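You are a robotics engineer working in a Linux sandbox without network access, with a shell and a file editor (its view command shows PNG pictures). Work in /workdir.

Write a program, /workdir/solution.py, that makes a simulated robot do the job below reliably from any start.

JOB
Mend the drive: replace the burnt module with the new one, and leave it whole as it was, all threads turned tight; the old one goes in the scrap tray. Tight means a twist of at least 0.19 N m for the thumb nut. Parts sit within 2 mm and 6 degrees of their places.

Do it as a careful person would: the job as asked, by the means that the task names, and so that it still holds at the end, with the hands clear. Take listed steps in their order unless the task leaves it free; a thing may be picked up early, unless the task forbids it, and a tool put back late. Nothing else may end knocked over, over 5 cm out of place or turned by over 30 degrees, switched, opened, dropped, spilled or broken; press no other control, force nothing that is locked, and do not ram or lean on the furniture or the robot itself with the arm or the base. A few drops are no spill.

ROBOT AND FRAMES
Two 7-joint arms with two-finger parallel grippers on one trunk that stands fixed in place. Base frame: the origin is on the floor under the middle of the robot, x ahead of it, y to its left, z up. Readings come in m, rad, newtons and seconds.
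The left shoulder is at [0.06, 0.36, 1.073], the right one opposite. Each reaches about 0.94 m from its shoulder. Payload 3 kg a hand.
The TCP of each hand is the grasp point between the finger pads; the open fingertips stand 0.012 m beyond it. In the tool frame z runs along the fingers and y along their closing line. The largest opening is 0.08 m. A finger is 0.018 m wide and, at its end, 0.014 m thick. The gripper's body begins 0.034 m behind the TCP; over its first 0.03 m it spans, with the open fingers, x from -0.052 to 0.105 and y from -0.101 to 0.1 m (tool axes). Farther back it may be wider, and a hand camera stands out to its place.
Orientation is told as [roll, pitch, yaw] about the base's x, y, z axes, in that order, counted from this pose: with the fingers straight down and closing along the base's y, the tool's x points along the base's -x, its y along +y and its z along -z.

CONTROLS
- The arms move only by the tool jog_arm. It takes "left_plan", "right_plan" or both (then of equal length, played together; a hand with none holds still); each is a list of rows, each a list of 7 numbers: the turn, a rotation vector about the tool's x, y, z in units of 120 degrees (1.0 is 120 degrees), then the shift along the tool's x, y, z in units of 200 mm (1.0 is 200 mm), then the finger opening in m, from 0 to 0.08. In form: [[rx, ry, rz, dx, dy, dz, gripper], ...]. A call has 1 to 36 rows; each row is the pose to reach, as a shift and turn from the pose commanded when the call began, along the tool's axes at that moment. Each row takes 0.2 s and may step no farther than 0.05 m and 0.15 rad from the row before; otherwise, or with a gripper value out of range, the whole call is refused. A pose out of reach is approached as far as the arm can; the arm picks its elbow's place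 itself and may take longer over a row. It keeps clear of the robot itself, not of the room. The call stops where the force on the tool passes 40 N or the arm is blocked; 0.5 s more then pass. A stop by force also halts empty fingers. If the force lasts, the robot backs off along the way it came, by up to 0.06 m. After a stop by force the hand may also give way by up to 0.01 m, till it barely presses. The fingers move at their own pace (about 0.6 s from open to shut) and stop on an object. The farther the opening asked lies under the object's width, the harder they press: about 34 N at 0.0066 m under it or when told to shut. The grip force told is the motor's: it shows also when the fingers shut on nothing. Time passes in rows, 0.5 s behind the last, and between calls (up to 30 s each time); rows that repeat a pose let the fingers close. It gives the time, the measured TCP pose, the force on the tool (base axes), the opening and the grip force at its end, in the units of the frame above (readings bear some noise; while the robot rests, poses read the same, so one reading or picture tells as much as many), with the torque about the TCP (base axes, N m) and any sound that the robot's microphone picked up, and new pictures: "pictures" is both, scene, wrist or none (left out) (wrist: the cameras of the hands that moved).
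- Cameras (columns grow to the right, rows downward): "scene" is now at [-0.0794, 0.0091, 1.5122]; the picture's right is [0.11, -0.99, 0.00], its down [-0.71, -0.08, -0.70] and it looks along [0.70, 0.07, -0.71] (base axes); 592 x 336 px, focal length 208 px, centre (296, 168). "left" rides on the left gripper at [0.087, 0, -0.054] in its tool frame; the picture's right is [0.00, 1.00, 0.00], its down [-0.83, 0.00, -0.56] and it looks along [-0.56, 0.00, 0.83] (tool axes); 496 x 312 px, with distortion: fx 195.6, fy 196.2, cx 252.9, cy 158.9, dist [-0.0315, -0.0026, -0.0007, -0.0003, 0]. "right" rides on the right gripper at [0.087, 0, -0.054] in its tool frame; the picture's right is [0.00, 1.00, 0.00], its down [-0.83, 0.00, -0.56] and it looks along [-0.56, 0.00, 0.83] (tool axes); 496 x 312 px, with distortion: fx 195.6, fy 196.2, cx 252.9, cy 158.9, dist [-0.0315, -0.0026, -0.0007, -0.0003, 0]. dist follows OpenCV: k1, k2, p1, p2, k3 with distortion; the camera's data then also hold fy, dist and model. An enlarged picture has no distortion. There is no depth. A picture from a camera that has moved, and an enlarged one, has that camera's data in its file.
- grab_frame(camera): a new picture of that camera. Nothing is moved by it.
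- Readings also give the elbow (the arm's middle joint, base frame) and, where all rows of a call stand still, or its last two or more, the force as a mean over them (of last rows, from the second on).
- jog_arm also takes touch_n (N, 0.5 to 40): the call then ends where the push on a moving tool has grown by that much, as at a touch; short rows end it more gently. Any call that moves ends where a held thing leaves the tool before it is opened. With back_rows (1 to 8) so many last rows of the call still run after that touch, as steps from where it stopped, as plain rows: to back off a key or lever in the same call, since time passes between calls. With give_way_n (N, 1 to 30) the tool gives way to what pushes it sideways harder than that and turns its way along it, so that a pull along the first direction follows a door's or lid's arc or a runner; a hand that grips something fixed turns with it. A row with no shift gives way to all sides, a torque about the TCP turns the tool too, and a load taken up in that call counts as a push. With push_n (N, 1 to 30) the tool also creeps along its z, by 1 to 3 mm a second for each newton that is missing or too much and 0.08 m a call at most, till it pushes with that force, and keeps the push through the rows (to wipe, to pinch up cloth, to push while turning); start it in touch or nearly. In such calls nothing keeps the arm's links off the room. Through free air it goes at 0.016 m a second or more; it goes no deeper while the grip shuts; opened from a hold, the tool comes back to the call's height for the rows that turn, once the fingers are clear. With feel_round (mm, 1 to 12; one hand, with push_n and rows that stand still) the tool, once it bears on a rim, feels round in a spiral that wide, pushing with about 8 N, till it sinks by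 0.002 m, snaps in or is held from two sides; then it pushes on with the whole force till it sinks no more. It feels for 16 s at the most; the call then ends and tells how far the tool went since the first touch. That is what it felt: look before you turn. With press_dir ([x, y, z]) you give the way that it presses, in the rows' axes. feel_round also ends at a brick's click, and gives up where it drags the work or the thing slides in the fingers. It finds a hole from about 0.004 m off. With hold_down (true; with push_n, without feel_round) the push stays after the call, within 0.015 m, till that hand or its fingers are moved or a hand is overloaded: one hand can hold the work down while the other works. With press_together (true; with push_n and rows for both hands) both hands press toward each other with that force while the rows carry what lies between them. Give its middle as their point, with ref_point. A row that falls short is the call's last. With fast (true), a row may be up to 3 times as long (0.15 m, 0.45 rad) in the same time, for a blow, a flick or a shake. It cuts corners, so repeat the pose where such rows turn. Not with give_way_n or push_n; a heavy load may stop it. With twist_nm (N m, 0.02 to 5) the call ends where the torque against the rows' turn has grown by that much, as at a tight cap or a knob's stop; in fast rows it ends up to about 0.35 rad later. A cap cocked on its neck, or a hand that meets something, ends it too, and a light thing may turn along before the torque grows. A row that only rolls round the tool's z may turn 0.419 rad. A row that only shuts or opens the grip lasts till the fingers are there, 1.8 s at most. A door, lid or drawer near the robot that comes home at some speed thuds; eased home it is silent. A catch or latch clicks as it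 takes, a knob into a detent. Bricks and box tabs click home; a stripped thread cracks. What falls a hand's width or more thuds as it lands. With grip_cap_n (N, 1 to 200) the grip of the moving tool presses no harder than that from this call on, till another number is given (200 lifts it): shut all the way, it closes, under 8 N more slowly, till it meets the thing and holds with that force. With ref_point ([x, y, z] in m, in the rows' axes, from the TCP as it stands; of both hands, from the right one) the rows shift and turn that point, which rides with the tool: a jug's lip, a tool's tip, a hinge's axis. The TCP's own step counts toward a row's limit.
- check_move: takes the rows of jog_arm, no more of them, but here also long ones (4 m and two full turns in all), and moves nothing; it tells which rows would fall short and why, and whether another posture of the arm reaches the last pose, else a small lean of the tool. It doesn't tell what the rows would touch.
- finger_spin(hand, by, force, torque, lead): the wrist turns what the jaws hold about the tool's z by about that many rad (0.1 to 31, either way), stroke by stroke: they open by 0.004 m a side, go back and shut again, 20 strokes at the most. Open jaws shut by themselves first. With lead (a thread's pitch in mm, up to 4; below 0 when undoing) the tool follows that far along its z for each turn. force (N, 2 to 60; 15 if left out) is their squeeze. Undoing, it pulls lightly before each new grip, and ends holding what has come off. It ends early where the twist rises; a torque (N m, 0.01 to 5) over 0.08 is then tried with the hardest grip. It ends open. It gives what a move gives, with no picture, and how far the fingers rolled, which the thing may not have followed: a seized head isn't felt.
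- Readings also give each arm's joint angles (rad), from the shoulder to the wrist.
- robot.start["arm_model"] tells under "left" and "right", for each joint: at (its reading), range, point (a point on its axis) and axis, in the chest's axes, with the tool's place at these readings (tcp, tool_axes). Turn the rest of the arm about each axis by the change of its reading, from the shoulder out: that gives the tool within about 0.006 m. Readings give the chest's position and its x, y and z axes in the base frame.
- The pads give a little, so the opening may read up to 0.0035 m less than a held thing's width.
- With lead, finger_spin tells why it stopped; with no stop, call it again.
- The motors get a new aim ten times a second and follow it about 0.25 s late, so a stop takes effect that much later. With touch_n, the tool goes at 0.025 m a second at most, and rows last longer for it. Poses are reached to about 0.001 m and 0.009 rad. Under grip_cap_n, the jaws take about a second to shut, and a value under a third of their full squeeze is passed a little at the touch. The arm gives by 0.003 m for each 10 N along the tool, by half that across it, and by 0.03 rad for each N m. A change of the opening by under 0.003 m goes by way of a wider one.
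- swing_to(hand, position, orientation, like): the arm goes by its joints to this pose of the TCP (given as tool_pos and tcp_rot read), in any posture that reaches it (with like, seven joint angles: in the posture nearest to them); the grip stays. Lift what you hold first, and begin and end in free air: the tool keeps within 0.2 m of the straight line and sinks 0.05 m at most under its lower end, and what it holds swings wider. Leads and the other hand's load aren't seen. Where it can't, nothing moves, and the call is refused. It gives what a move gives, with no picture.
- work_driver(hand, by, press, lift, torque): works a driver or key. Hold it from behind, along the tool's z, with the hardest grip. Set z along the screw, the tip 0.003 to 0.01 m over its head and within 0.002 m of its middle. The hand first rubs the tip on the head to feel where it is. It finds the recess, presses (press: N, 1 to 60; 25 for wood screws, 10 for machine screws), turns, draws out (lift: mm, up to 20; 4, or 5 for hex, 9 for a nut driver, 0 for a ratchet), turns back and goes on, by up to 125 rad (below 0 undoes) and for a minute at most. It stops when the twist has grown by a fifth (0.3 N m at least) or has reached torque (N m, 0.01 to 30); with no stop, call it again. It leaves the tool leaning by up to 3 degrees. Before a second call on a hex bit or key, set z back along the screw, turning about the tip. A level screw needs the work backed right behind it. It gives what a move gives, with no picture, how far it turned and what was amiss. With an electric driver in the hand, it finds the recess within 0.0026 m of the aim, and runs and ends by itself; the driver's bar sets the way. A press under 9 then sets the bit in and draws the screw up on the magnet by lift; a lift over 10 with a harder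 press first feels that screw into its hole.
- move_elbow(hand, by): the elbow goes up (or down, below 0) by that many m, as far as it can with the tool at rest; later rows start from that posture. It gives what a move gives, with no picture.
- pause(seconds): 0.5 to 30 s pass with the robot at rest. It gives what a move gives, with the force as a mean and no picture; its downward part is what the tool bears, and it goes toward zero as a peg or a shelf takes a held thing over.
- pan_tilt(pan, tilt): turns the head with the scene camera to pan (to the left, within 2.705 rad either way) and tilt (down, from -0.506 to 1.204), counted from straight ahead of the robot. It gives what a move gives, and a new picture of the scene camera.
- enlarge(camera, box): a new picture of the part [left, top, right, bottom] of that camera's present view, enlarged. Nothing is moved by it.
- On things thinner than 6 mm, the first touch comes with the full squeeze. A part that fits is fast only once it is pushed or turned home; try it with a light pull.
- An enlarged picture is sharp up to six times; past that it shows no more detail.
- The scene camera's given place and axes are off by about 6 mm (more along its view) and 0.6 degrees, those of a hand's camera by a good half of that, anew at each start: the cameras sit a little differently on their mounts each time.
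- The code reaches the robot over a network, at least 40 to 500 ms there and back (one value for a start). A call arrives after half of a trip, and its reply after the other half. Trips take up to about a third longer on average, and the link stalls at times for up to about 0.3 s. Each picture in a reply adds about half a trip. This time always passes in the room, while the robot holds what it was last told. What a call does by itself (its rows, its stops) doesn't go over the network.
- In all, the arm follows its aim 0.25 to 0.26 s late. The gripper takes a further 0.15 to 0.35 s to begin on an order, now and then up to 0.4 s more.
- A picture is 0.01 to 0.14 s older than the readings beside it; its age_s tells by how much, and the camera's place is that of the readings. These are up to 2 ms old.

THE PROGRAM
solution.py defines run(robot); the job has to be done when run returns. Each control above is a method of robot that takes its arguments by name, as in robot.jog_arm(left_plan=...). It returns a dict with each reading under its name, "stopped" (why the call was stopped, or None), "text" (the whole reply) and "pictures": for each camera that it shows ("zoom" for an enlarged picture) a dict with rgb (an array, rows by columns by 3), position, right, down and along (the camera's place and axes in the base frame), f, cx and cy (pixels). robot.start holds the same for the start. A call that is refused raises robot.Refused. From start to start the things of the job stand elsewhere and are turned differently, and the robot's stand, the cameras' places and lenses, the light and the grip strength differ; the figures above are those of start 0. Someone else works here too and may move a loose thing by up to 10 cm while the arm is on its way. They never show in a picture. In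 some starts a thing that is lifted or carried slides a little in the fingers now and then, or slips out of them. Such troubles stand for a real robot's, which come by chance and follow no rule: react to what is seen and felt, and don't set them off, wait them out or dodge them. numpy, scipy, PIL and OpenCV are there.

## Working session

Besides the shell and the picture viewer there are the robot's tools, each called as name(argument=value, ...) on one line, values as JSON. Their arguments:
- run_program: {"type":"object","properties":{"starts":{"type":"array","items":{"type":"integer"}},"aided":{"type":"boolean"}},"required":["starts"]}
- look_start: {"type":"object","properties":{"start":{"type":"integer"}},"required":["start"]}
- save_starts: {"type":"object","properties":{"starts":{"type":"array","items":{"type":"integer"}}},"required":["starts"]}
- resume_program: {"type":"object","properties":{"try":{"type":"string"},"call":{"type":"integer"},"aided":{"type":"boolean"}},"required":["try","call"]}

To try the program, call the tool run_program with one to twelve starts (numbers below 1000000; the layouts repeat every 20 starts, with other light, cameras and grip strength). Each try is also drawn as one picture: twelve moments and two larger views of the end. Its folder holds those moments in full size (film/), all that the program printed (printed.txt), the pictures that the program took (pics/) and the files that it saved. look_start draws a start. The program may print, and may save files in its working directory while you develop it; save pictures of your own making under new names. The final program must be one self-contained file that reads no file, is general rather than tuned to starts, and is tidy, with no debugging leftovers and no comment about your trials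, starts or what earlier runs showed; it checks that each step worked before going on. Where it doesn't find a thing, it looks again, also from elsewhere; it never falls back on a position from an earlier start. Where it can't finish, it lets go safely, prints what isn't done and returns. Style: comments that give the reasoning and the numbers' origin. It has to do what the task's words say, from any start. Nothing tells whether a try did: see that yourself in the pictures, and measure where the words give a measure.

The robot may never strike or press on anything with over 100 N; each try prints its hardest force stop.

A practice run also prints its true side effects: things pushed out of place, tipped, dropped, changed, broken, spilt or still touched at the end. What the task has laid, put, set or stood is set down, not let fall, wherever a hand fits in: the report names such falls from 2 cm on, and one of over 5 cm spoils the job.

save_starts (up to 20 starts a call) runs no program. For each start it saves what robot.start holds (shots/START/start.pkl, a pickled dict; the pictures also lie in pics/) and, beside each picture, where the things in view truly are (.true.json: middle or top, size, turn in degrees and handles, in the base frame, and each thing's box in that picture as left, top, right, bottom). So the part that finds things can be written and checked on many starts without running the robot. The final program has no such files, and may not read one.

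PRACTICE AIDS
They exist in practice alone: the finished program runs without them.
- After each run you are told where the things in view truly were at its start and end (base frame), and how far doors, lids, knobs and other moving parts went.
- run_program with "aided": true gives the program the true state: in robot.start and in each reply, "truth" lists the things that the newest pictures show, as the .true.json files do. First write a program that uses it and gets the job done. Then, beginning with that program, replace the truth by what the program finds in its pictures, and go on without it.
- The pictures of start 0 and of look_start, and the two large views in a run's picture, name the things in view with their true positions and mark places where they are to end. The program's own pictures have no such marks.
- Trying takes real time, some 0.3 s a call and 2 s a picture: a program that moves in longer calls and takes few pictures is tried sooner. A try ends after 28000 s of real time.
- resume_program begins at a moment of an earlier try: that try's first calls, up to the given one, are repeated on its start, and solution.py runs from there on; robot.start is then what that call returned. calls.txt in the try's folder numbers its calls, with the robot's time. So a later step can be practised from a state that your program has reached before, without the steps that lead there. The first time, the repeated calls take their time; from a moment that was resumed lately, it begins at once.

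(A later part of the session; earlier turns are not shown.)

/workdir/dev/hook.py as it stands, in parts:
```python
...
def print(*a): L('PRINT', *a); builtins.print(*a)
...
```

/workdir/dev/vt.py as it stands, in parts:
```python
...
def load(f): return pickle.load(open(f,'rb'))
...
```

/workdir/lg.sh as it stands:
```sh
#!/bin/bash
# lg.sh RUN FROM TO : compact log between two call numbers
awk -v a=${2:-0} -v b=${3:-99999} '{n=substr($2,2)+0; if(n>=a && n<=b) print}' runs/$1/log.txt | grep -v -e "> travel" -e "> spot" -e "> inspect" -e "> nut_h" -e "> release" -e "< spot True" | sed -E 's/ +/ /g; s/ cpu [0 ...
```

```bash
cd /workdir; ./lg.sh 040_start104 409 460 | grep -v "match m.* 0\.[0-3]" | cut -c1-230; ls runs/040_start104/film runs/040_start104/pics | tail -40 | tr '\n' ' '
```

```text
820.4 #409 jog n4 rz0.00 d [19.2 -0.1 -23.1] g39.2 -> [882.7 345.8 830.4] j7 -2.68 gap 39.5 F [-0.6, -1.5, 0.1] Tz 0.0 
820.4 #409 > screw_on second nut
820.4 #409 > start_nut second nut
820.4 #409 > pick second nut
824.3 #410 jog n16 rz-1.50 d [-32.5 -9.4 -26.3] g80.0 -> [840.2 347.8 830.5] j7 -1.52 gap 79.3 F [0.2, 0.7, 0.0] Tz -0.01 
824.3 #411 match m153_411_second_nut 0.63 n115 e4.6 (884.4 354.9 752.3 y99.4 t90.3)
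824.3 #411 > loose_grip second nut
824.3 #411 < loose (880.1 346.6 760.4 y9.1 t150.0) lean 30 w 15.0 rest 1.00
824.3 #411 > take second nut
829.7 #412 jog n19 rz-1.52 d [-7.9 39.5 36.3] g29.0 -> [881.3 346.9 793.1] j7 -0.18 gap 28.2 F [1.2, 0.3, -0.3] Tz -0.04 
830.5 #413 jog n1 rz0.00 d [5.6 -0.2 7.2] g29.0 -> [878.8 346.9 783.4] j7 -0.21 gap 28.2 F [-0.6, 0.4, 0.1] Tz -0.02 
831.4 #414 jog n1 rz0.00 d [-1.4 -0.5 0.] g29.0 -> [880.4 346.8 784.1] j7 -0.21 gap 28.2 F [0.7, 0.0, -0.3] Tz -0.03 
832.2 #415 jog n1 rz-0.01 d [0.3 -0.2 -0.1] g29.0 -> [879.2 346.9 785.] j7 -0.20 gap 28.2 F [-0.2, 0.2, 0.9] Tz 0.01 
834.0 #416 jog n7 rz-0.00 d [11.6 -0.7 21.6] g29.0 {'touch_n': 10} -> [880.9 345.1 776.7] j7 -0.19 gap 28.3 F [-0.5, -0.9, 0.2] Tz -0.02 TOUCH6ged by as much 
834.0 #416 !! TROUBLE the fingers met something on the way to the second nut
834.0 #416 PRINT Trying again, as the fingers met something on the way to the second nut.
834.0 #416 > recover
835.0 #417 jog n1 rz0.00 d [0. 0. 0.] g38.3 -> [880.8 344.8 776.9] j7 -0.19 gap 38.1 F [-0.1, -1.0, 0.1] Tz -0.02 
836.5 #418 jog n4 rz-0.00 d [-14.8 0. -26.1] g38.3 -> [880.5 344.6 805.8] j7 -0.19 gap 38.5 F [-0.8, -0.4, -0.1] Tz 0.03 
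836.5 #418 > screw_on second nut
836.5 #418 > start_nut second nut
836.5 #418 > pick second nut
836.5 #418 > seek second nut
839.3 #419 jog n10 rz0.71 d [-35.2 32.4 -134.4] g38.3 -> [838.2 372.3 938.7] j7 -0.74 gap 38.5 F [0.7, 0.1, 0.4] Tz 0.01 
839.3 #420 match m154_420_drive 0.68 n862 e14.2 (658.1 245.0 740.0 y-130.2 t0.0)
839.3 #420 match m157_420_second_nut 0.48 n74 e2.4 (885.9 354.6 753.0 y6.9 t90.0)
839.3 #420 match m159_420_second_nut 0.44 n54 e1.7 (940.9 330.5 753.0 y-142.1 t90.0)
839.3 #421 match m160_421_second_nut 0.50 n99 e3.0 (886.4 353.0 748.2 y97.1 t89.5)
839.3 #421 match m163_421_second_nut 0.47 n93 e2.6 (884.2 354.5 753.0 y-83.7 t90.0)
839.3 #421 > confirm second nut
849.2 #422 jog n17 rz-1.84 d [-14.9 -20.6 127.8] g80.0 -> [840. 346.9 811.] j7 1.03 gap 79.7 F [-0.3, 0.5, -0.1] Tz -0.03 
854.1 #424 jog n20 rz2.10 d [0.4 -0.3 -35.3] g80.0 -> [841. 345.8 847.8] j7 -0.97 gap 79.7 F [0.7, -0.5, -0.5] Tz -0.03 
859.7 #426 jog n23 rz2.11 d [1. -0.3 18.] g80.0 -> [840.5 346.3 828.7] j7 -2.97 gap 79.7 F [1.0, 0.0, -0.2] Tz -0.01 
859.7 #427 match m165_427_second_nut 0.48 n264 e4.6 (885.2 354.7 751.8 y100.0 t89.9)
859.7 #427 < confirm True (885.2 354.7 751.8 y100.0 t89.9) 
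859.7 #427 > loose_grip second nut
859.7 #427 < loose (882.9 346.7 756.6 y-169.9 t140.0) lean -40 w 15.0 rest 1.00
859.7 #427 > take second nut
869.4 #428 jog n8 rz0.03 d [41.9 8.4 35.1] g29.0 -> [881.6 347.2 794.5] j7 -2.86 gap 29.1 F [-0.5, -0.5, -0.6] Tz -0.03 
870.5 #429 jog n2 rz0.00 d [-6.1 0.7 9.2] g29.0 -> [883.7 346. 791.6] j7 -2.85 gap 29.1 F [-0.8, 0.1, 1.1] Tz -0.01 STOP stopped in row 2 (left hand): the arm was blocked; the commanded pose
870.5 #429 !! TROUBLE the arm was stopped: stopped in row 2 (left hand): the arm was blocked; the commanded pose is now the measured one
870.5 #429 PRINT Trying again, as the arm was stopped: stopped in row 2 (left hand): the arm was blocked; the commanded pose is now the measured one.
870.5 #429 > recover
871.6 #430 jog n1 rz0.00 d [0. 0. 0.] g39.1 -> [883.8 345.5 791.9] j7 -2.85 gap 38.7 F [-1.6, -1.0, 0.1] Tz 0.02 
873.0 #431 jog n4 rz0.00 d [19.3 0.3 -22.9] g39.1 -> [883.6 347.2 819.5] j7 -2.85 gap 38.8 F [0.3, 0.1, -0.3] Tz -0.03 
873.0 #431 > screw_on second nut
873.0 #431 > start_nut second nut
873.0 #431 > pick second nut
873.0 #431 > seek second nut
875.5 #432 jog n9 rz0.00 d [-26.2 -8.3 -35.5] g39.1 -> [840.1 347.5 831.6] j7 -2.97 gap 38.8 F [0.2, 0.4, -0.4] Tz 0.0 
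880.6 #433 jog n22 rz-2.40 d [3.2 -23. -108.4] g39.1 -> [839.6 369.3 939.8] j7 -0.73 gap 38.8 F [0.3, 0.0, -0.2] Tz -0.01 
881.6 #434 jog n2 rz0.00 d [0.4 1.2 -0.2] g39.1 -> [839.5 370.6 939.8] j7 -0.73 gap 38.8 F [-0.5, 0.8, -0.7] Tz 0.0 
881.6 #435 match m166_435_drive 0.68 n859 e14.2 (658.1 245.2 740.0 y-130.2 t0.0)
881.6 #435 match m170_435_second_nut 0.44 n57 e1.8 (944.6 326.8 753.0 y-52.9 t90.0)
881.6 #435 match m171_435_second_nut 0.45 n78 e2.2 (886.4 355.5 753.0 y20.8 t90.0)
881.6 #436 match m172_436_second_nut 0.50 n96 e3.0 (886.2 353.1 748.2 y98.7 t90.2)
881.6 #436 match m175_436_second_nut 0.47 n101 e2.7 (884.0 354.5 753.0 y-83.6 t90.0)
881.6 #436 > confirm second nut
891.5 #437 jog n17 rz-1.84 d [-14. -19.9 128.3] g80.0 -> [841.1 348.6 811.7] j7 1.05 gap 79.9 F [0.3, -0.7, -0.7] Tz -0.02 
896.4 #439 jog n20 rz2.10 d [2.2 0.1 -34.6] g80.0 -> [839.9 345.5 846.1] j7 -0.96 gap 79.9 F [-0.8, 0.5, 0.8] Tz 0.0 
901.5 #441 jog n21 rz2.10 d [0.9 1.1 16.4] g80.0 -> [841. 347.5 829.2] j7 -2.94 gap 79.9 F [0.0, 0.1, 0.5] Tz 0.02 
901.5 #442 match m177_442_second_nut 0.46 n278 e4.3 (884.7 354.5 751.6 y99.4 t90.5)
901.5 #442 < confirm True (884.7 354.5 751.6 y99.4 t90.5) 
901.5 #442 > loose_grip second nut
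901.5 #442 < loose (872.7 345.0 757.5 y-171.0 t130.0) lean -50 w 15.0 rest 1.00
901.5 #442 > take second nut
910.3 #443 jog n10 rz0.05 d [31.4 9.2 35.7] g29.0 -> [871.3 344.2 815.8] j7 -2.78 gap 29.0 F [0.2, -0.5, 0.7] Tz 0.02 STOP stopped in row 10 (left hand): the arm was blocked (forearm on some
910.3 #443 !! TROUBLE the arm was stopped: stopped in row 10 (left hand): the arm was blocked (forearm on something outside); the commanded pose is now the measured one
910.3 #443 PRINT Trying again, as the arm was stopped: stopped in row 10 (left hand): the arm was blocked (forearm on something outside); the commanded pose is now the measured one.
910.3 #443 > recover
911.5 #444 jog n1 rz0.00 d [0. 0. 0.] g39.0 -> [871.5 344.1 816.4] j7 -2.78 gap 39.3 F [0.0, 0.5, -0.2] Tz -0.03 
913.0 #445 jog n4 rz0.00 d [22. 0.1 -20.4] g39.0 -> [870.6 343.2 844.7] j7 -2.77 gap 39.3 F [-1.0, -0.5, -0.1] Tz -0.01 
913.0 #445 > screw_on second nut
913.0 #445 > start_nut second nut
913.0 #445 > pick second nut
916.8 #446 jog n16 rz-1.46 d [-33.3 -9.6 -9.3] g80.0 -> [840.6 349.3 826.7] j7 -1.60 gap 79.7 F [-0.1, 0.6, 0.0] Tz -0.02 
916.8 #447 match m178_447_second_nut 0.63 n111 e4.5 (884.9 354.4 751.6 y99.2 t90.5)
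916.8 #447 > loose_grip second nut
916.8 #447 < loose (882.5 346.3 762.4 y8.8 t145.0) lean 35 w 15.0 rest 1.00
916.8 #447 > take second nut
922.9 #448 jog n23 rz-1.52 d [-9.1 41.4 33.] g29.0 -> [884.3 345.6 795.9] j7 -0.35 gap 29.4 F [-0.1, -1.2, 0.4] Tz 0.05 
923.9 #449 jog n2 rz-0.00 d [8.6 0.9 9.3] g29.0 -> [881.6 345.8 781.6] j7 -0.37 gap 29.4 F [-0.1, -0.6, 0.4] Tz 0.04 
924.9 #450 jog n1 rz-0.00 d [-1.8 0.4 -0.8] g29.0 -> [882. 347.1 782.1] j7 -0.35 gap 29.4 F [0.7, 1.0, 0.3] Tz -0.01 
925.7 #451 jog n1 rz-0.00 d [-1. -0.8 -0.8] g29.0 -> [883.6 346.3 783.9] j7 -0.37 gap 29.4 F [-0.8, -0.2, -0.2] Tz -0.02 
927.5 #452 jog n6 rz-0.00 d [13.2 0.1 17.] g29.0 {'touch_n': 10} -> [882.1 346.6 777.4] j7 -0.35 gap 29.6 F [0.2, -0.9, 0.4] Tz 0.02 TOUCH5ged by as much 
927.5 #452 !! TROUBLE the fingers met something on the way to the second nut
927.5 #452 PRINT Stopped, as the fingers met something on the way to the second nut. Not done: screw the second nut on; tighten the second nut; tighten the first nut; slide the drive back; c
927.5 #452 > recover
928.7 #453 jog n1 rz0.00 d [0. 0. 0.] g39.6 -> [881.8 347.7 777.6] j7 -0.35 gap 39.4 F [-0.4, 0.2, 1.7] Tz 0.01 
930.2 #454 jog n4 rz-0.00 d [-17.2 0.4 -24.6] g39.6 -> [882.3 346.4 807.4] j7 -0.35 gap 39.4 F [-0.2, 0.0, 0.3] Tz 0.04 
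930.2 #454 > withdraw
933.0 #455 jog n11 rz0.15 d [77.3 50. -337.5] g80.0 -> [622.6 352.4 1040.1] j7 -0.23 gap 79.4 F [0.3, 1.3, -0.6] Tz 0.01 
428_zoom.json 428_zoom.png 436_zoom.json 436_zoom.png 438_zoom.json 438_zoom.png 445_left.json 445_left.png 446_zoom.json 446_zoom.png 448_zoom.json 448_zoom.png 450_zoom.json 450_zoom.png 452_zoom.json 452_zoom.png 458_zoom.json 458_zoom.png 467_left.json 467_left.png 468_zoom.json 468_zoom.png 470_zoom.json 470_zoom.png 472_zoom.json 472_zoom.png 474_zoom.json 474_zoom.png 483_left.json 483_left.png 484_zoom.json 484_zoom.png 486_zoom.json 486_zoom.png 488_zoom.json 488_zoom.png 490_zoom.json 490_zoom.png 496_zoom.json 496_zoom.png 
```

```bash
cd /workdir; cat mont.py; python - <<'EOF'
import cv2, numpy as np
P='runs/040_start104/pics/'
ims=[cv2.imread(P+n) for n in ('467_left.png','468_zoom.png','470_zoom.png','472_zoom.png','474_zoom.png','496_zoom.png')]
ims=[cv2.resize(i,(640,403)) for i in ims]
cv2.imwrite('v/a104.png',np.vstack([np.hstack(ims[:2]),np.hstack(ims[2:4]),np.hstack(ims[4:])]))
EOF
python - <<'EOF'
import json,glob
f=sorted(glob.glob('/workdir/shots/4/pics/*scene*.true.json'))
print(f)
T=json.load(open(f[0]))
T=T['things'] if isinstance(T,dict) else T
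for t in T: print({k:v for k,v in t.items() if k!='box'})
EOF
```

```text
import sys,cv2,numpy as np
out=sys.argv[1]; cols=int(sys.argv[2]); sc=float(sys.argv[3]); fs=sys.argv[4:]
ims=[cv2.imread(f) for f in fs]
ims=[cv2.resize(i,None,fx=sc,fy=sc,interpolation=cv2.INTER_CUBIC if sc>1 else cv2.INTER_AREA) for i in ims]
h=max(i.shape[0] for i in ims); w=max(i.shape[1] for i in ims)
rows=(len(ims)+cols-1)//cols
M=np.zeros((rows*h,cols*w,3),np.uint8)
for k,i in enumerate(ims):
    M[k//cols*h:k//cols*h+i.shape[0],k%cols*w:k%cols*w+i.shape[1]]=i
    cv2.putText(M,fs[k].split('/')[-1][:-4],(k%cols*w+3,k//cols*h+12),0,0.4,(0,255,255),1)
cv2.imwrite(out,M)
['/workdir/shots/4/pics/000_scene.true.json']
{'name': 'motor drive', 'centre': [0.663, 0.245, 0.787], 'size': [0.15, 0.11, 0.094], 'yaw': -129.0, 'tilt': 0, 'foot_top_z': [0.74, 0.833]}
{'name': 'new module', 'centre': [0.35, 0.107, 0.755], 'size': [0.04, 0.032, 0.014], 'yaw': -57.0, 'tilt': 0, 'foot_top_z': [0.748, 0.762]}
{'name': 'drive heat sink', 'centre': [0.663, 0.245, 0.786], 'size': [0.088, 0.05, 0.024], 'yaw': -129.0, 'tilt': 0, 'foot_top_z': [0.774, 0.798]}
{'name': 'drive fan', 'centre': [0.663, 0.245, 0.805], 'size': [0.088, 0.05, 0.015], 'yaw': -129.0, 'tilt': 0, 'foot_top_z': [0.798, 0.813]}
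{'name': 'finger guard', 'centre': [0.663, 0.245, 0.818], 'size': [0.088, 0.05, 0.01], 'yaw': -129.0, 'tilt': 0, 'foot_top_z': [0.813, 0.823]}
{'name': 'thumb nut', 'centre': [0.686, 0.273, 0.83], 'size': [0.026, 0.026, 0.015], 'yaw': -129.0, 'tilt': 0, 'foot_top_z': [0.823, 0.838]}
{'name': 'thumb nut', 'centre': [0.64, 0.217, 0.83], 'size': [0.026, 0.026, 0.015], 'yaw': -129.0, 'tilt': 0, 'foot_top_z': [0.823, 0.838]}
{'name': 'scrap tray', 'top': [0.575, -0.011, 0.744], 'size': [0.1, 0.08], 'yaw': -77.0}
{'name': 'spares plate', 'centre': [0.35, 0.107, 0.744], 'size': [0.07, 0.06, 0.008], 'yaw': -147.0, 'tilt': 0, 'foot_top_z': [0.74, 0.748]}
{'name': 'scrap tray', 'centre': [0.575, -0.011, 0.752], 'size': [0.11, 0.09, 0.025], 'yaw': -77.0, 'tilt': 0, 'foot_top_z': [0.74, 0.765]}
```

View /workdir/v/a104.png

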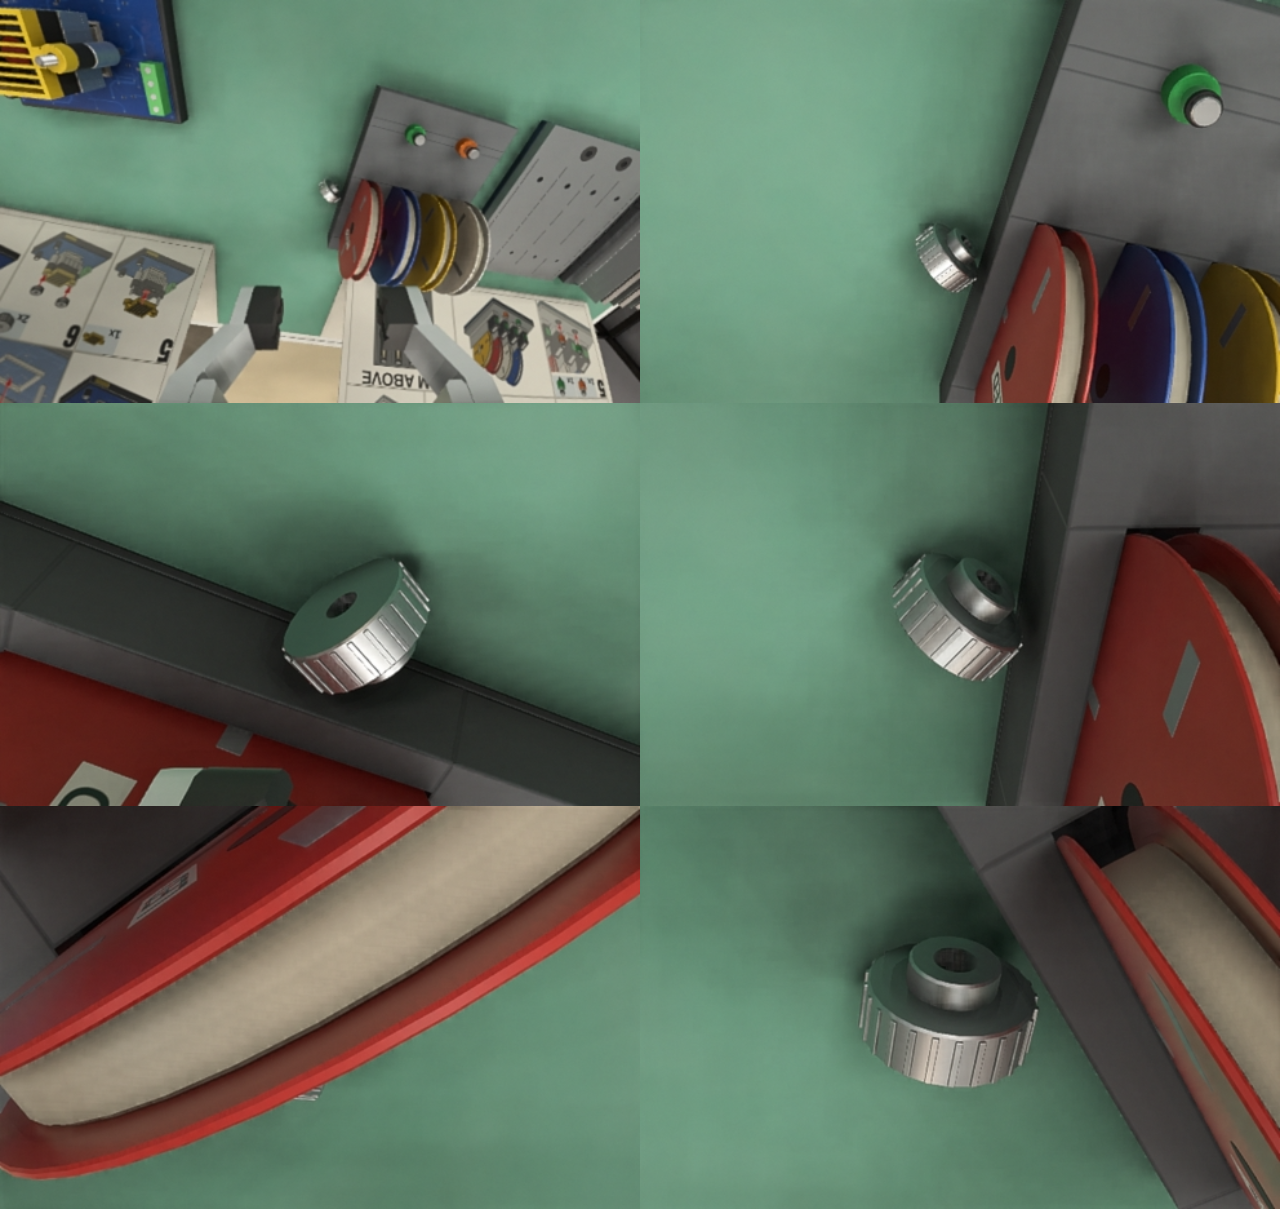

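```bash
cd /workdir; ls runs/040_start104 | grep -v "^m[0-9]" | tr '\n' ' '; sed -n '366,373p;428,430p;443,444p' runs/040_start104/calls.txt | cut -c1-300; python - <<'EOF'
import pickle,numpy as np,cv2
s=pickle.load(open('shots/4/start.pkl','rb'))
for k,v in s['arm_model']['left'].items():
    print(k, v if k!='joints' else '')
    if k=='joints':
        for j in v: print(j)
st=pickle.load(open('runs/040_start104/state_332.pkl','rb'))
im=np.zeros((*st['mat'].shape,3),np.uint8); im[st['top']]=(60,60,60); im[st['mat']]=(80,160,80)
m=st['strangers']>0; im[m]=np.stack([0*st['strangers'][m],0*st['strangers'][m],100+st['strangers'][m]*570],1)
def c(x,y): return (int((x-0.1)/0.002),int((y+0.6)/0.002))
for p in [(0.885,0.3545),(0.804,0.34),(0.734,0.412),(0.784,0.361),(0.659,0.245)]: cv2.circle(im,c(*p),6,(255,255,255),1)
cv2.ellipse(im,c(0.06,0.36),(390,390),0,0,360,(255,255,0),1)
cv2.imwrite('v/b104.png',cv2.resize(im[::-1][:520,50:],None,fx=1.8,fy=1.8,interpolation=0))
EOF
```

```text
calls.txt cases.pkl film film.png log.txt pics printed.txt solution.py state_104.pkl state_12.pkl state_122.pkl state_138.pkl state_159.pkl state_209.pkl state_233.pkl state_258.pkl state_280.pkl state_332.pkl state_50.pkl state_88.pkl 366 708.5 s enlarge
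367 714.7 s jog_arm
368 714.9 s enlarge
369 717.5 s jog_arm
370 720.6 s jog_arm
371 720.7 s enlarge
372 724.3 s jog_arm
373 725.9 s jog_arm
428 869.4 s jog_arm
429 870.5 s jog_arm
430 871.6 s jog_arm
443 910.3 s jog_arm
444 911.5 s jog_arm
at [0.01239, -0.49882, -0.02775, 2.46894, -0.01431, 1.17164, -0.00663]
range [[-2.86234, 2.86234], [-1.72788, 1.72788], [-2.86234, 2.86234], [0.10472, 3.03687], [-2.86234, 2.86234], [-0.57596, 3.12414], [-3.64774, 2.07694]]
point [[0.06, 0.36, 0.0], [0.06, 0.36, 0.0], [-0.0912, 0.3619, 0.2775], [-0.0187, 0.3633, 0.3169], [0.3671, 0.3669, 0.2436], [0.3671, 0.3669, 0.2436], [0.4551, 0.3675, 0.1366]]
axis [[0.0, 0.0, -1.0], [0.0125, 0.9999, 0.0], [0.4784, -0.006, -0.8781], [-0.012, 0.9998, -0.0133], [-0.9213, -0.0058, 0.3888], [-0.0064, 1.0, 0.0], [0.0002, 0.0, 1.0]]
slides [False, False, False, False, False, False, False]
tcp [0.4551, 0.3675, 0.0366]
tool_axes [[-1.0, 0.0003, 0.0002], [0.0003, 1.0, 0.0], [-0.0002, 0.0, -1.0]]
```

View /workdir/v/b104.png

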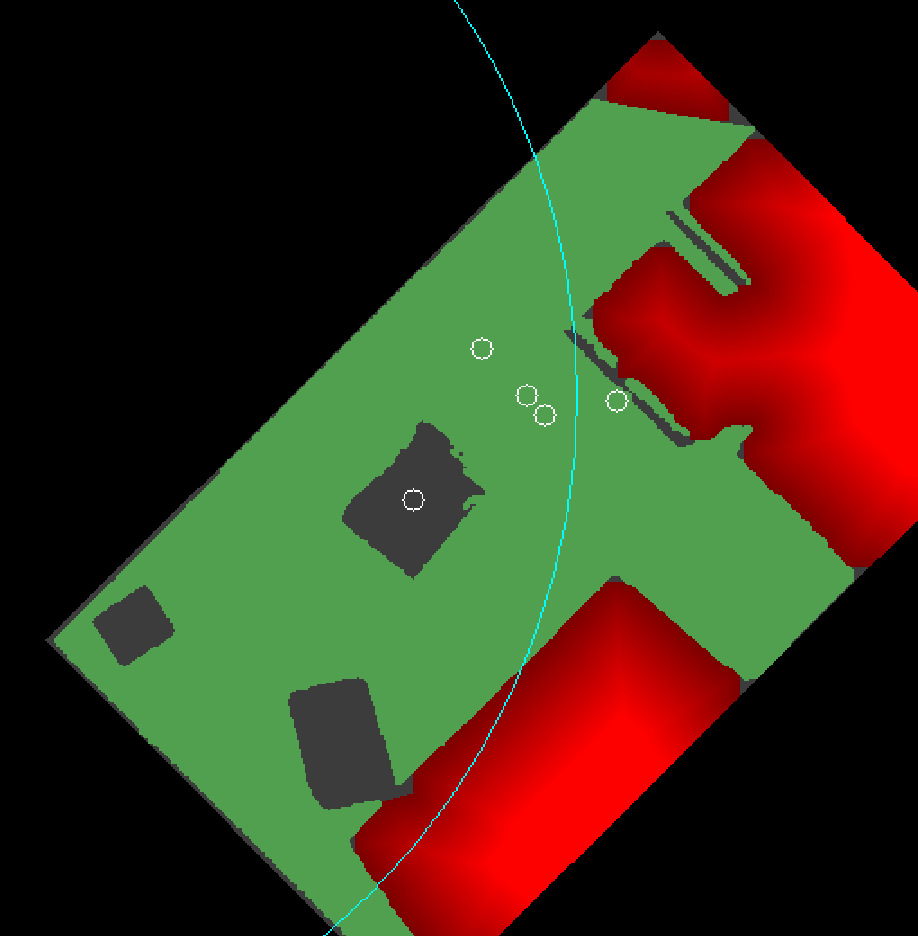

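```bash
cd /workdir; ./lg.sh 040_start112 186 236 | grep -v "jog n1 " | cut -c1-170; grep -n "match m.*drive" runs/040_start112/log.txt | awk '{print $5,$6,$7}' | tr '\n' ';' | cut -c1-3000
```

```text
404.4 #187 jog n6 rz0.00 d [2.7 -0.2 7.9] g0.0 {'touch_n': 10} -> [728.4 107. 780.3] j7 0.05 gap 39.0 F [-2.7, 1.9, 5.9] Tz -0.05 
405.4 #188 jog n2 rz-0.00 d [-2.2 -0.1 -7.] g0.0 -> [728.4 106.7 784.7] j7 0.06 gap 39.0 F [-0.1, -0.2, -0.4] Tz 0.0 
405.4 #188 > line_up
405.4 #189 match m082_189_new_module 0.77 n146 e6.9 (745.5 97.1 767.4 y-118.9 t1.4)
405.4 #189 < held True new module tool off grip [1.4 0. -0.1] [0.1 1. 0.1] 
405.4 #190 match m083_190_drive 0.41 n513 e4.8 (745.0 97.5 740.0 y-119.0 t0.0)
405.4 #190 < spot False (744.7 97.6 740.0 y-119.0 t0.0) 
405.4 #190 > seek drive
408.8 #191 jog n7 rz-0.00 d [-46.2 -0.8 -148.2] g0.0 -> [727.4 107.8 939.6] j7 -0.01 gap 39.0 F [-0.9, -0.4, -0.9] Tz 0.02 
410.6 #192 jog n6 rz0.42 d [6.9 11.7 -2.6] g0.0 -> [727.5 121.1 940.] j7 -0.42 gap 39.0 F [0.2, -0.5, 0.1] Tz 0.02 
410.6 #193 match m084_193_drive 0.26 n890 e1.9 (738.5 87.2 740.0 y-119.4 t0.0)
410.6 #193 match m085_193_drive 0.17 n469 e-0.6 (656.3 -426.4 740.0 y25.1 t0.0)
419.4 #194 jog n19 rz2.10 d [-44.1 25.4 0.1] g0.0 -> [774.1 100.7 940.2] j7 -2.43 gap 39.0 F [0.2, -0.5, -0.7] Tz -0.02 
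419.4 #195 match m086_195_drive 0.60 n908 e12.1 (743.8 98.4 740.0 y-119.4 t0.0)
419.4 #195 match m087_195_drive 0.13 n477 e-1.4 (586.6 -385.2 740.0 y-83.2 t0.0)
419.4 #195 > confirm drive
424.6 #196 jog n4 rz-0.00 d [-30.5 -1.7 57.4] g0.0 -> [744.3 99.2 883.1] j7 -2.36 gap 39.0 F [-0.3, 0.1, -0.5] Tz -0.03 
424.6 #197 match m088_197_drive 0.58 n1072 e12.6 (743.6 98.2 740.0 y-119.4 t0.0)
424.6 #197 < confirm True (743.6 98.2 740.0 y-119.4 t0.0) 
424.6 #197 !! TROUBLE the drive was moved
424.6 #197 PRINT Trying again, as the drive was moved.
424.6 #197 > recover
424.6 #197 > park
428.5 #198 jog n11 rz0.00 d [-132.8 142.8 106.4] g0.0 -> [628.8 -59.1 775.8] j7 -2.20 gap 39.0 F [-0.2, 0.2, 0.2] Tz 0.04 
428.5 #199 match m089_199_new_module 0.73 n160 e6.7 (609.8 -61.5 757.6 y96.8 t1.0)
428.5 #199 < held True new module tool off grip [2. 0. -0.2] [0.1 0.5 0.1] 
428.5 #199 > set_down
432.0 #200 jog n11 rz0.00 d [6.6 -1.3 21.] g0.0 {'touch_n': 5} -> [629.1 -56.5 758.] j7 -2.22 gap 39.0 F [-0.2, -0.4, 0.2] Tz -0.01 TOUCH11ged by as muc 
434.8 #202 jog n4 rz-0.00 d [-8.6 0.2 -28.8] g50.0 -> [628.8 -57. 788.1] j7 -2.21 gap 49.9 F [0.1, -0.5, -0.4] Tz -0.03 
434.8 #202 > fit new module
434.8 #202 > pick new module
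436.2 #203 jog n4 rz0.00 d [-23.1 -0.7 -9.7] g80.0 -> [609.4 -59.2 804.3] j7 -2.00 gap 79.8 F [-0.5, 0.2, 0.1] Tz 0.03 
436.2 #204 match m090_204_new_module 0.58 n191 e5.2 (611.4 -56.2 740.0 y99.5 t0.0)
436.2 #204 > take new module
438.2 #205 jog n4 rz-0.06 d [19.6 -4. 21.] g54.0 -> [629.5 -53. 783.4] j7 -2.18 gap 53.6 F [0.1, 0.0, -0.3] Tz -0.06 
439.2 #206 jog n2 rz0.00 d [2.3 0.1 10.2] g54.0 -> [627.9 -52.8 772.5] j7 -2.18 gap 53.6 F [-0.2, -0.5, 0.4] Tz 0.0 
442.6 #209 jog n4 rz0.00 d [4. 0.6 13.9] g54.0 {'touch_n': 10} -> [628. -52.8 757.8] j7 -2.18 gap 53.6 F [0.1, 0.7, 0.2] Tz 0.0 
447.1 #213 > lift
448.6 #214 jog n4 rz-0.00 d [-4.9 -0. -16.3] g0.0 {'touch_n': 8} -> [628.9 -53. 774.1] j7 -2.18 gap 38.6 F [1.1, 0.3, 0.1] Tz 0.02 
448.6 #215 match m091_215_new_module 0.73 n143 e6.3 (609.7 -56.5 755.8 y99.4 t0.6)
448.6 #215 < held True new module tool off grip [2.1 -0.1 -0.2] [-0. -0.4 0.1] 
455.2 #216 jog n27 rz-2.35 d [66.1 -180.8 -42.5] g0.0 -> [674. 138. 796.1] j7 -0.16 gap 38.6 F [0.9, -0.2, 0.3] Tz 0.02 
455.2 #217 match m092_217_new_module 0.78 n159 e7.4 (690.6 128.6 778.4 y-119.3 t0.3)
455.2 #217 < held True new module tool off grip [1.2 0. 0.] [-0. -0.3 0.1] 
457.2 #218 jog n4 rz0.00 d [-49.1 -0.4 21.1] g0.0 -> [719.1 110.9 789.9] j7 -0.14 gap 38.6 F [-0.5, -0.2, -0.4] Tz -0.03 
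457.2 #218 > line_up
457.2 #219 match m093_219_new_module 0.74 n144 e6.5 (735.8 102.1 772.4 y-119.3 t0.2)
457.2 #219 < held True new module tool off grip [1.1 0. -0.] [-0. -0.1 0.2] 
457.2 #220 match m094_220_drive 0.42 n554 e5.3 (744.5 97.5 740.0 y-119.1 t0.0)
459.5 #221 jog n2 rz-0.00 d [-8.1 0.2 7.3] g0.0 -> [727.9 106.6 786.] j7 -0.14 gap 38.6 F [-0.6, -0.3, -0.5] Tz -0.02 
461.4 #222 jog n6 rz-0.00 d [2.3 0.1 7.7] g0.0 {'touch_n': 10} -> [728.4 107.4 780.8] j7 -0.14 gap 38.6 F [-3.1, 1.4, 4.7] Tz -0.08 
462.4 #223 jog n2 rz0.00 d [-2.1 -0. -6.8] g0.0 -> [728.7 107.1 784.8] j7 -0.13 gap 38.6 F [0.2, -0.7, 0.6] Tz -0.01 
462.4 #223 > line_up
462.4 #224 match m095_224_new_module 0.78 n146 e7.0 (745.2 98.2 767.1 y-119.0 t0.2)
462.4 #224 < held True new module tool off grip [1. 0. 0.2] [0. -0.3 0.1] 
462.4 #225 match m096_225_drive 0.39 n538 e4.3 (745.1 97.7 740.0 y-119.0 t0.0)
462.4 #225 < spot False (744.5 97.5 740.0 y-119.1 t0.0) 
462.4 #225 > seek drive
465.7 #226 jog n7 rz-0.00 d [-45.5 -0. -148.2] g0.0 -> [728.7 107.8 939.9] j7 -0.14 gap 38.6 F [0.0, 0.7, -1.0] Tz -0.03 
467.6 #227 jog n6 rz0.41 d [8.2 10.9 -2.6] g0.0 -> [726.6 120.9 940.4] j7 -0.51 gap 38.6 F [-0.6, 0.6, -0.6] Tz 0.03 
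467.6 #228 match m097_228_drive 0.29 n884 e2.5 (742.3 93.1 740.0 y-122.7 t0.0)
467.6 #228 match m098_228_drive 0.16 n484 e-0.8 (647.3 -423.4 740.0 y-148.5 t0.0)
475.7 #229 jog n19 rz2.10 d [-44.5 25.9 0.4] g0.0 -> [774.2 100.4 940.1] j7 -2.49 gap 38.6 F [-0.1, 0.0, -0.3] Tz -0.02 
475.7 #230 match m099_230_drive 0.61 n927 e12.4 (743.7 98.3 740.0 y-119.5 t0.0)
475.7 #230 match m100_230_drive 0.14 n486 e-1.4 (585.1 -380.8 740.0 y90.2 t0.0)
475.7 #230 > confirm drive
480.4 #231 jog n4 rz0.00 d [-30.6 -1.7 57.2] g0.0 -> [743.8 99.9 882.7] j7 -2.44 gap 38.6 F [-0.7, 0.7, 0.5] Tz 0.0 
480.4 #232 match m101_232_drive 0.59 n1079 e12.8 (743.6 98.1 740.0 y-119.4 t0.0)
480.4 #232 < confirm True (743.6 98.1 740.0 y-119.4 t0.0) 
480.4 #232 !! TROUBLE the drive was moved
480.4 #232 PRINT Trying again, as the drive was moved.
480.4 #232 > recover
480.4 #232 > park
484.3 #233 jog n11 rz0.00 d [-132.9 143.2 106.7] g0.0 -> [628. -58.8 776.5] j7 -2.30 gap 38.6 F [-0.1, 0.4, 0.5] Tz 0.04 
484.3 #234 match m102_234_new_module 0.73 n159 e6.7 (608.1 -61.0 758.0 y96.7 t0.3)
484.3 #234 < held True new module tool off grip [2.5 -0. -0.8] [-0. 0.1 0.2] 
484.3 #234 > set_down
487.8 #235 jog n11 rz-0.00 d [8.3 -0.8 20.4] g0.0 {'touch_n': 5} -> [630.1 -57.8 758.3] j7 -2.31 gap 38.6 F [-0.7, 0.5, 0.5] Tz 0.0 TOUCH11ged by as muc 
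m001_6_drive 0.26 n754;m002_6_drive 0.18 n516;m003_6_drive 0.17 n212;m004_6_drive 0.26 n248;m005_6_drive 0.18 n726;m006_6_drive 0.23 n443;m018_8_drive 0.26 n754;m019_8_drive 0.18 n516;m020_8_drive 0.17 n212;m021_8_drive 0.26 n248;m022_8_drive 0.18 n726;m023_8_drive 0.23 n443;m024_8_drive 0.24 n409;m025_8_drive 0.47 n817;m026_8_drive 0.18 n934;m041_14_drive 0.71 n1215;m042_14_drive 0.68 n1208;m043_14_drive 0.63 n1295;m047_16_drive 0.60 n1257;m051_52_drive 0.55 n1245;m055_89_drive 0.69 n1202;m059_105_drive 0.64 n1087;m063_121_drive 0.61 n1126;m067_138_drive 0.67 n1140;m077_175_drive 0.45 n553;m079_180_drive 0.42 n538;m081_185_drive 0.44 n559;m083_190_drive 0.41 n513;m084_193_drive 0.26 n890;m085_193_drive 0.17 n469;m086_195_drive 0.60 n908;m087_195_drive 0.13 n477;m088_197_drive 0.58 n1072;m094_220_drive 0.42 n554;m096_225_drive 0.39 n538;m097_228_drive 0.29 n884;m098_228_drive 0.16 n484;m099_230_drive 0.61 n927;m100_230_drive 0.14 n486;m101_232_drive 0.59 n1079;m107_252_drive 0.44 n582;m109_257_drive 0.41 n541;m110_260_drive 0.26 n895;m111_260_drive 0.16 n496;m112_262_drive 0.60 n914;m113_262_drive 0.09 n729;m114_264_drive 0.59 n1064;m120_284_drive 0.48 n561;m122_289_drive 0.42 n555;m123_292_drive 0.27 n890;m124_292_drive 0.18 n527;m125_294_drive 0.60 n933;m126_294_drive 0.13 n555;m127_296_drive 0.59 n1077;m133_316_drive 0.45 n564;m135_323_drive 0.41 n577;m136_326_drive 0.27 n885;m137_326_drive 0.18 n535;m138_328_drive 0.61 n931;m139_328_drive 0.08 n638;m140_330_drive 0.60 n1081;m146_352_drive 0.44 n578;m147_361_drive 0.69 n1119;m149_363_drive 0.61 n1161;m154_377_drive 0.69 n803;m155_386_drive 0.60 n1131;m160_399_drive 0.68 n831;m161_409_drive 0.62 n1124;m166_420_drive 0.68 n841;m167_428_drive 0.67 n1239;m172_444_drive 0.60 n935;m173_449_drive 0.57 n1053;m175_454_drive 0.57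 n1036;m177_458_drive 0.57 n1033;m179_462_drive 0.59 n1030;m181_467_drive 0.58 n1026;m183_471_drive 0.57 n1037;m185_476_drive 0.57 n1023;m187_481_drive 0.54 n1005;m192_496_drive 0.66 n951;m193_502_drive 0.66 n940;m195_507_drive 0.65 n939;m197_511_drive 0.63 n938;m199_515_drive 0.67 n912;m201_519_drive 0.65 n920;m203_523_drive 0.67 n919;m205_527_drive 0.66 n920;m207_532_drive 0.66 n962;0.60 n1266 e14.2;0.65 n1146 e15.4;0.69 n1232 e17.1;
```

```bash
cd /workdir/runs/040_start112; ls m081* m082* m083* m084* m001* m025* ; python ../../mont.py ../../v/a112.png 2 0.85 m081_185_drive.jpg m082_189_new_module.jpg m083_190_drive.jpg m084_193_drive.jpg m001_6_drive.jpg m025_8_drive.jpg; cd ../..; ./lg.sh 040_start112 0 14 | grep -e mount -e "m04"; ./lg.sh 040_start112 168 188 | cut -c1-170; ./lg.sh 040_start112 345 364 | cut -c1-170
```

```text
m001_6_drive.jpg
m025_8_drive.jpg
m081_185_drive.jpg
m082_189_new_module.jpg
m083_190_drive.jpg
m084_193_drive.jpg
29.7 #8 match m040_8_new_module 0.25 n30 e0.3 (935.0 352.7 740.0 y27.0 t0.0)
70.3 #14 match m041_14_drive 0.71 n1215 e17.6 (745.2 93.1 739.2 y-119.9 t0.6)
70.3 #14 match m042_14_drive 0.68 n1208 e16.8 (740.9 95.2 738.6 y-119.8 t0.2)
70.3 #14 match m043_14_drive 0.63 n1295 e15.4 (742.7 100.4 738.7 y-119.8 t0.8)
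70.3 #14 < mount [1.4 -0.4 -1.7] [0.04 0.41 0.19] (743.8 96.4 740.0 y-119.8 t0.0) 
70.3 #14 match m044_14_scrap_tray 0.67 n155 e5.8 (530.6 -188.7 740.0 y44.7 t0.0)
70.3 #14 match m045_14_scrap_tray 0.64 n140 e5.2 (530.8 -189.1 740.0 y44.5 t0.0)
70.3 #14 match m046_14_scrap_tray 0.64 n247 e7.0 (529.0 -190.5 740.0 y44.7 t0.0)
383.1 #168 jog n1 rz0.00 d [0. 0. 0.] g0.0 -> [426.7 -67.8 765.7] j7 1.85 gap 39.0 F [-0.3, 0.1, 0.2] Tz 0.02 
383.1 #168 > lift
384.6 #169 jog n4 rz-0.00 d [-5. -0.1 -16.2] g0.0 {'touch_n': 8} -> [427.1 -68. 783.] j7 1.84 gap 39.0 F [0.4, -0.2, -0.1] Tz -0.03 
384.6 #170 match m074_170_new_module 0.73 n153 e6.5 (442.1 -54.9 764.9 y-47.6 t0.3)
384.6 #170 < held True new module tool off grip [2.5 0.2 -0.2] [0.1 -0.4 0.] 
389.2 #171 jog n17 rz1.20 d [-311.1 -14.7 82.3] g0.0 -> [674.9 137.1 796.2] j7 0.07 gap 39.0 F [-0.1, -0.6, -0.8] Tz 0.03 
389.2 #172 match m075_172_new_module 0.79 n157 e7.4 (691.4 127.9 778.6 y-119.2 t0.3)
389.2 #172 < held True new module tool off grip [1.3 0.1 0.3] [0.1 -0.5 0.1] 
391.3 #173 jog n4 rz0.00 d [-48.5 -0.1 21.1] g0.0 -> [720.2 110.5 790.3] j7 0.05 gap 39.0 F [-0.1, -1.0, 0.1] Tz 0.02 
391.3 #173 > line_up
391.3 #174 match m076_174_new_module 0.75 n150 e6.8 (736.6 100.8 772.4 y-119.8 t0.3)
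391.3 #174 < held True new module tool off grip [1.6 0.1 -0.] [0.1 -0.2 0.1] 
391.3 #175 match m077_175_drive 0.45 n553 e5.9 (744.3 97.7 740.0 y-119.1 t0.0)
393.5 #176 jog n1 rz-0.01 d [-6.8 0.6 6.7] g0.0 -> [727.9 106.8 785.6] j7 0.06 gap 39.0 F [-0.6, -0.8, 0.0] Tz 0.01 
395.4 #177 jog n6 rz-0.00 d [2.8 0.1 7.3] g0.0 {'touch_n': 10} -> [728. 107.5 780.7] j7 0.06 gap 39.0 F [-2.8, 0.5, 5.5] Tz -0.08 
396.4 #178 jog n2 rz-0.00 d [-2.1 0. -6.8] g0.0 -> [729. 108.3 785.4] j7 0.06 gap 39.0 F [1.1, 0.5, -0.6] Tz -0.03 
396.4 #178 > line_up
396.4 #179 match m078_179_new_module 0.80 n159 e7.5 (745.1 99.3 767.4 y-118.9 t0.9)
396.4 #179 < held True new module tool off grip [1. 0.1 0.6] [0.2 -0.7 0.1] 
396.4 #180 match m079_180_drive 0.42 n538 e5.2 (745.9 97.8 740.0 y-119.8 t0.0)
398.6 #181 jog n1 rz0.02 d [-1.4 -0.6 -0.] g0.0 -> [729.3 106.4 785.7] j7 0.04 gap 39.0 F [0.2, 0.4, -0.5] Tz 0.03 
399.5 #182 jog n1 rz-0.00 d [-0.1 0.9 0.3] g0.0 -> [729.7 107.8 785.4] j7 0.04 gap 39.0 F [-0.1, 0.5, -0.4] Tz -0.02 
400.4 #183 jog n1 rz-0.00 d [-0.5 -0.6 0.1] g0.0 -> [729.4 106. 785.2] j7 0.04 gap 39.0 F [-0.6, 0.2, -0.5] Tz 0.0 
400.4 #184 match m080_184_new_module 0.77 n139 e6.7 (745.8 96.8 767.9 y-119.9 t0.5)
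400.4 #184 < held True new module tool off grip [1.2 0.1 0.3] [0.2 -0.3 0.1] 
400.4 #185 match m081_185_drive 0.44 n559 e5.7 (744.7 97.6 740.0 y-119.0 t0.0)
402.5 #186 jog n1 rz-0.02 d [1. -0.2 -0.6] g0.0 -> [728.7 106.8 786.] j7 0.06 gap 39.0 F [-0.4, -0.4, -0.7] Tz -0.01 
404.4 #187 jog n6 rz0.00 d [2.7 -0.2 7.9] g0.0 {'touch_n': 10} -> [728.4 107. 780.3] j7 0.05 gap 39.0 F [-2.7, 1.9, 5.9] Tz -0.05 
405.4 #188 jog n2 rz-0.00 d [-2.2 -0.1 -7.] g0.0 -> [728.4 106.7 784.7] j7 0.06 gap 39.0 F [-0.1, -0.2, -0.4] Tz 0.0 
405.4 #188 > line_up
662.8 #345 jog n1 rz0.00 d [0. 0. 0.] g0.0 -> [629. -55. 758.6] j7 -2.47 gap 39.0 F [-0.1, 0.8, 2.8] Tz 0.03 
662.8 #345 > lift
664.3 #346 jog n4 rz0.00 d [-5. 0. -16.2] g0.0 {'touch_n': 8} -> [628.8 -55.2 775.3] j7 -2.47 gap 39.0 F [1.3, -0.4, -1.0] Tz -0.01 
664.3 #347 match m143_347_new_module 0.73 n158 e6.7 (608.6 -57.9 756.1 y97.2 t0.4)
664.3 #347 < held True new module tool off grip [2.6 -0.2 -1.2] [-0.2 -0.4 0.2] 
670.9 #348 jog n26 rz-2.39 d [58.7 -185.7 -41.1] g0.0 -> [674.6 137.5 796.3] j7 -0.72 gap 39.0 F [0.8, 0.1, -0.6] Tz 0.04 
670.9 #349 match m144_349_new_module 0.78 n160 e7.4 (691.2 127.6 778.0 y-119.3 t0.5)
670.9 #349 < held True new module tool off grip [1.5 -0.1 -0.6] [-0.2 -0.7 0.2] 
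673.0 #350 jog n4 rz0.00 d [-48.3 0.1 20.3] g0.0 -> [719.5 111.8 791.4] j7 -0.64 gap 39.0 F [-0.6, 0.6, -0.2] Tz 0.02 
673.0 #350 > line_up
673.0 #351 match m145_351_new_module 0.78 n156 e7.2 (736.1 101.9 772.9 y-119.7 t0.2)
673.0 #351 < held True new module tool off grip [1.3 -0.1 -0.5] [-0.2 -0.7 0.3] 
673.0 #352 match m146_352_drive 0.44 n578 e5.7 (744.3 97.7 740.0 y-119.2 t0.0)
675.5 #353 jog n2 rz-0.01 d [-7.3 0.3 7.7] g0.0 -> [727.9 108. 786.2] j7 -0.62 gap 39.0 F [-0.5, 1.1, 1.1] Tz -0.01 
676.3 #354 jog n1 rz-0.00 d [-0.3 -1.1 -0.1] g0.0 -> [727.8 106.7 786.2] j7 -0.62 gap 39.0 F [-0.2, -0.8, 0.1] Tz -0.01 
678.2 #355 jog n6 rz-0.00 d [2.7 0. 7.4] g0.0 {'touch_n': 10} -> [726.7 107.6 778.6] j7 -0.63 gap 39.0 F [-0.5, 0.4, 2.6] Tz 0.02 
679.8 #356 jog n3 rz0.00 d [-0.5 -0.2 2.] g0.0 {'touch_n': 6} -> [726.8 107.2 778.7] j7 -0.62 gap 39.0 F [-0.2, 1.3, 0.0] Tz -0.03 TOUCH3ged by as much 
681.0 #357 jog n1 rz0.00 d [0. 0. 0.] g50.0 -> [726.8 106.6 779.] j7 -0.62 gap 49.9 F [0.2, 0.2, -0.3] Tz 0.0 
682.5 #358 jog n4 rz-0.00 d [2.7 0.7 -32.] g50.0 -> [716.1 113.1 808.3] j7 -0.61 gap 49.9 F [0.0, -0.5, -0.5] Tz 0.05 
682.5 #358 > check_seated new module
683.7 #359 ELBOW [0.546, 0.749, -0.176, 1.799, 0.443, 0.319, -0.482]
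685.6 #360 jog n6 rz-0.00 d [-53.1 0.7 -61.1] g80.0 -> [744.2 98.2 881.9] j7 -0.28 gap 79.5 F [0.3, -0.7, -0.5] Tz 0.01 
685.6 #361 match m147_361_drive 0.69 n1119 e16.4 (744.1 97.8 740.0 y-119.5 t0.0)
685.6 #361 match m148_361_new_module 0.67 n219 e6.9 (742.8 95.6 760.0 y-119.0 t0.0)
688.7 #362 jog n7 rz0.70 d [0.2 -2.9 -0.7] g80.0 -> [743.7 95.4 883.4] j7 -0.92 gap 79.5 F [-0.5, 0.6, -0.2] Tz -0.02 
688.7 #363 match m149_363_drive 0.61 n1161 e14.1 (743.9 97.9 740.0 y-119.5 t0.0)
688.7 #363 match m150_363_new_module 0.71 n209 e7.4 (743.8 98.1 760.0 y-118.8 t0.0)
688.7 #363 > fit heat sink
688.7 #363 > pick heat sink
692.6 #364 jog n10 rz0.87 d [-7.9 -167.3 68.7] g80.0 -> [588.8 28.9 814.2] j7 -1.50 gap 79.5 F [-0.1, -0.7, -0.6] Tz 0.03 
```

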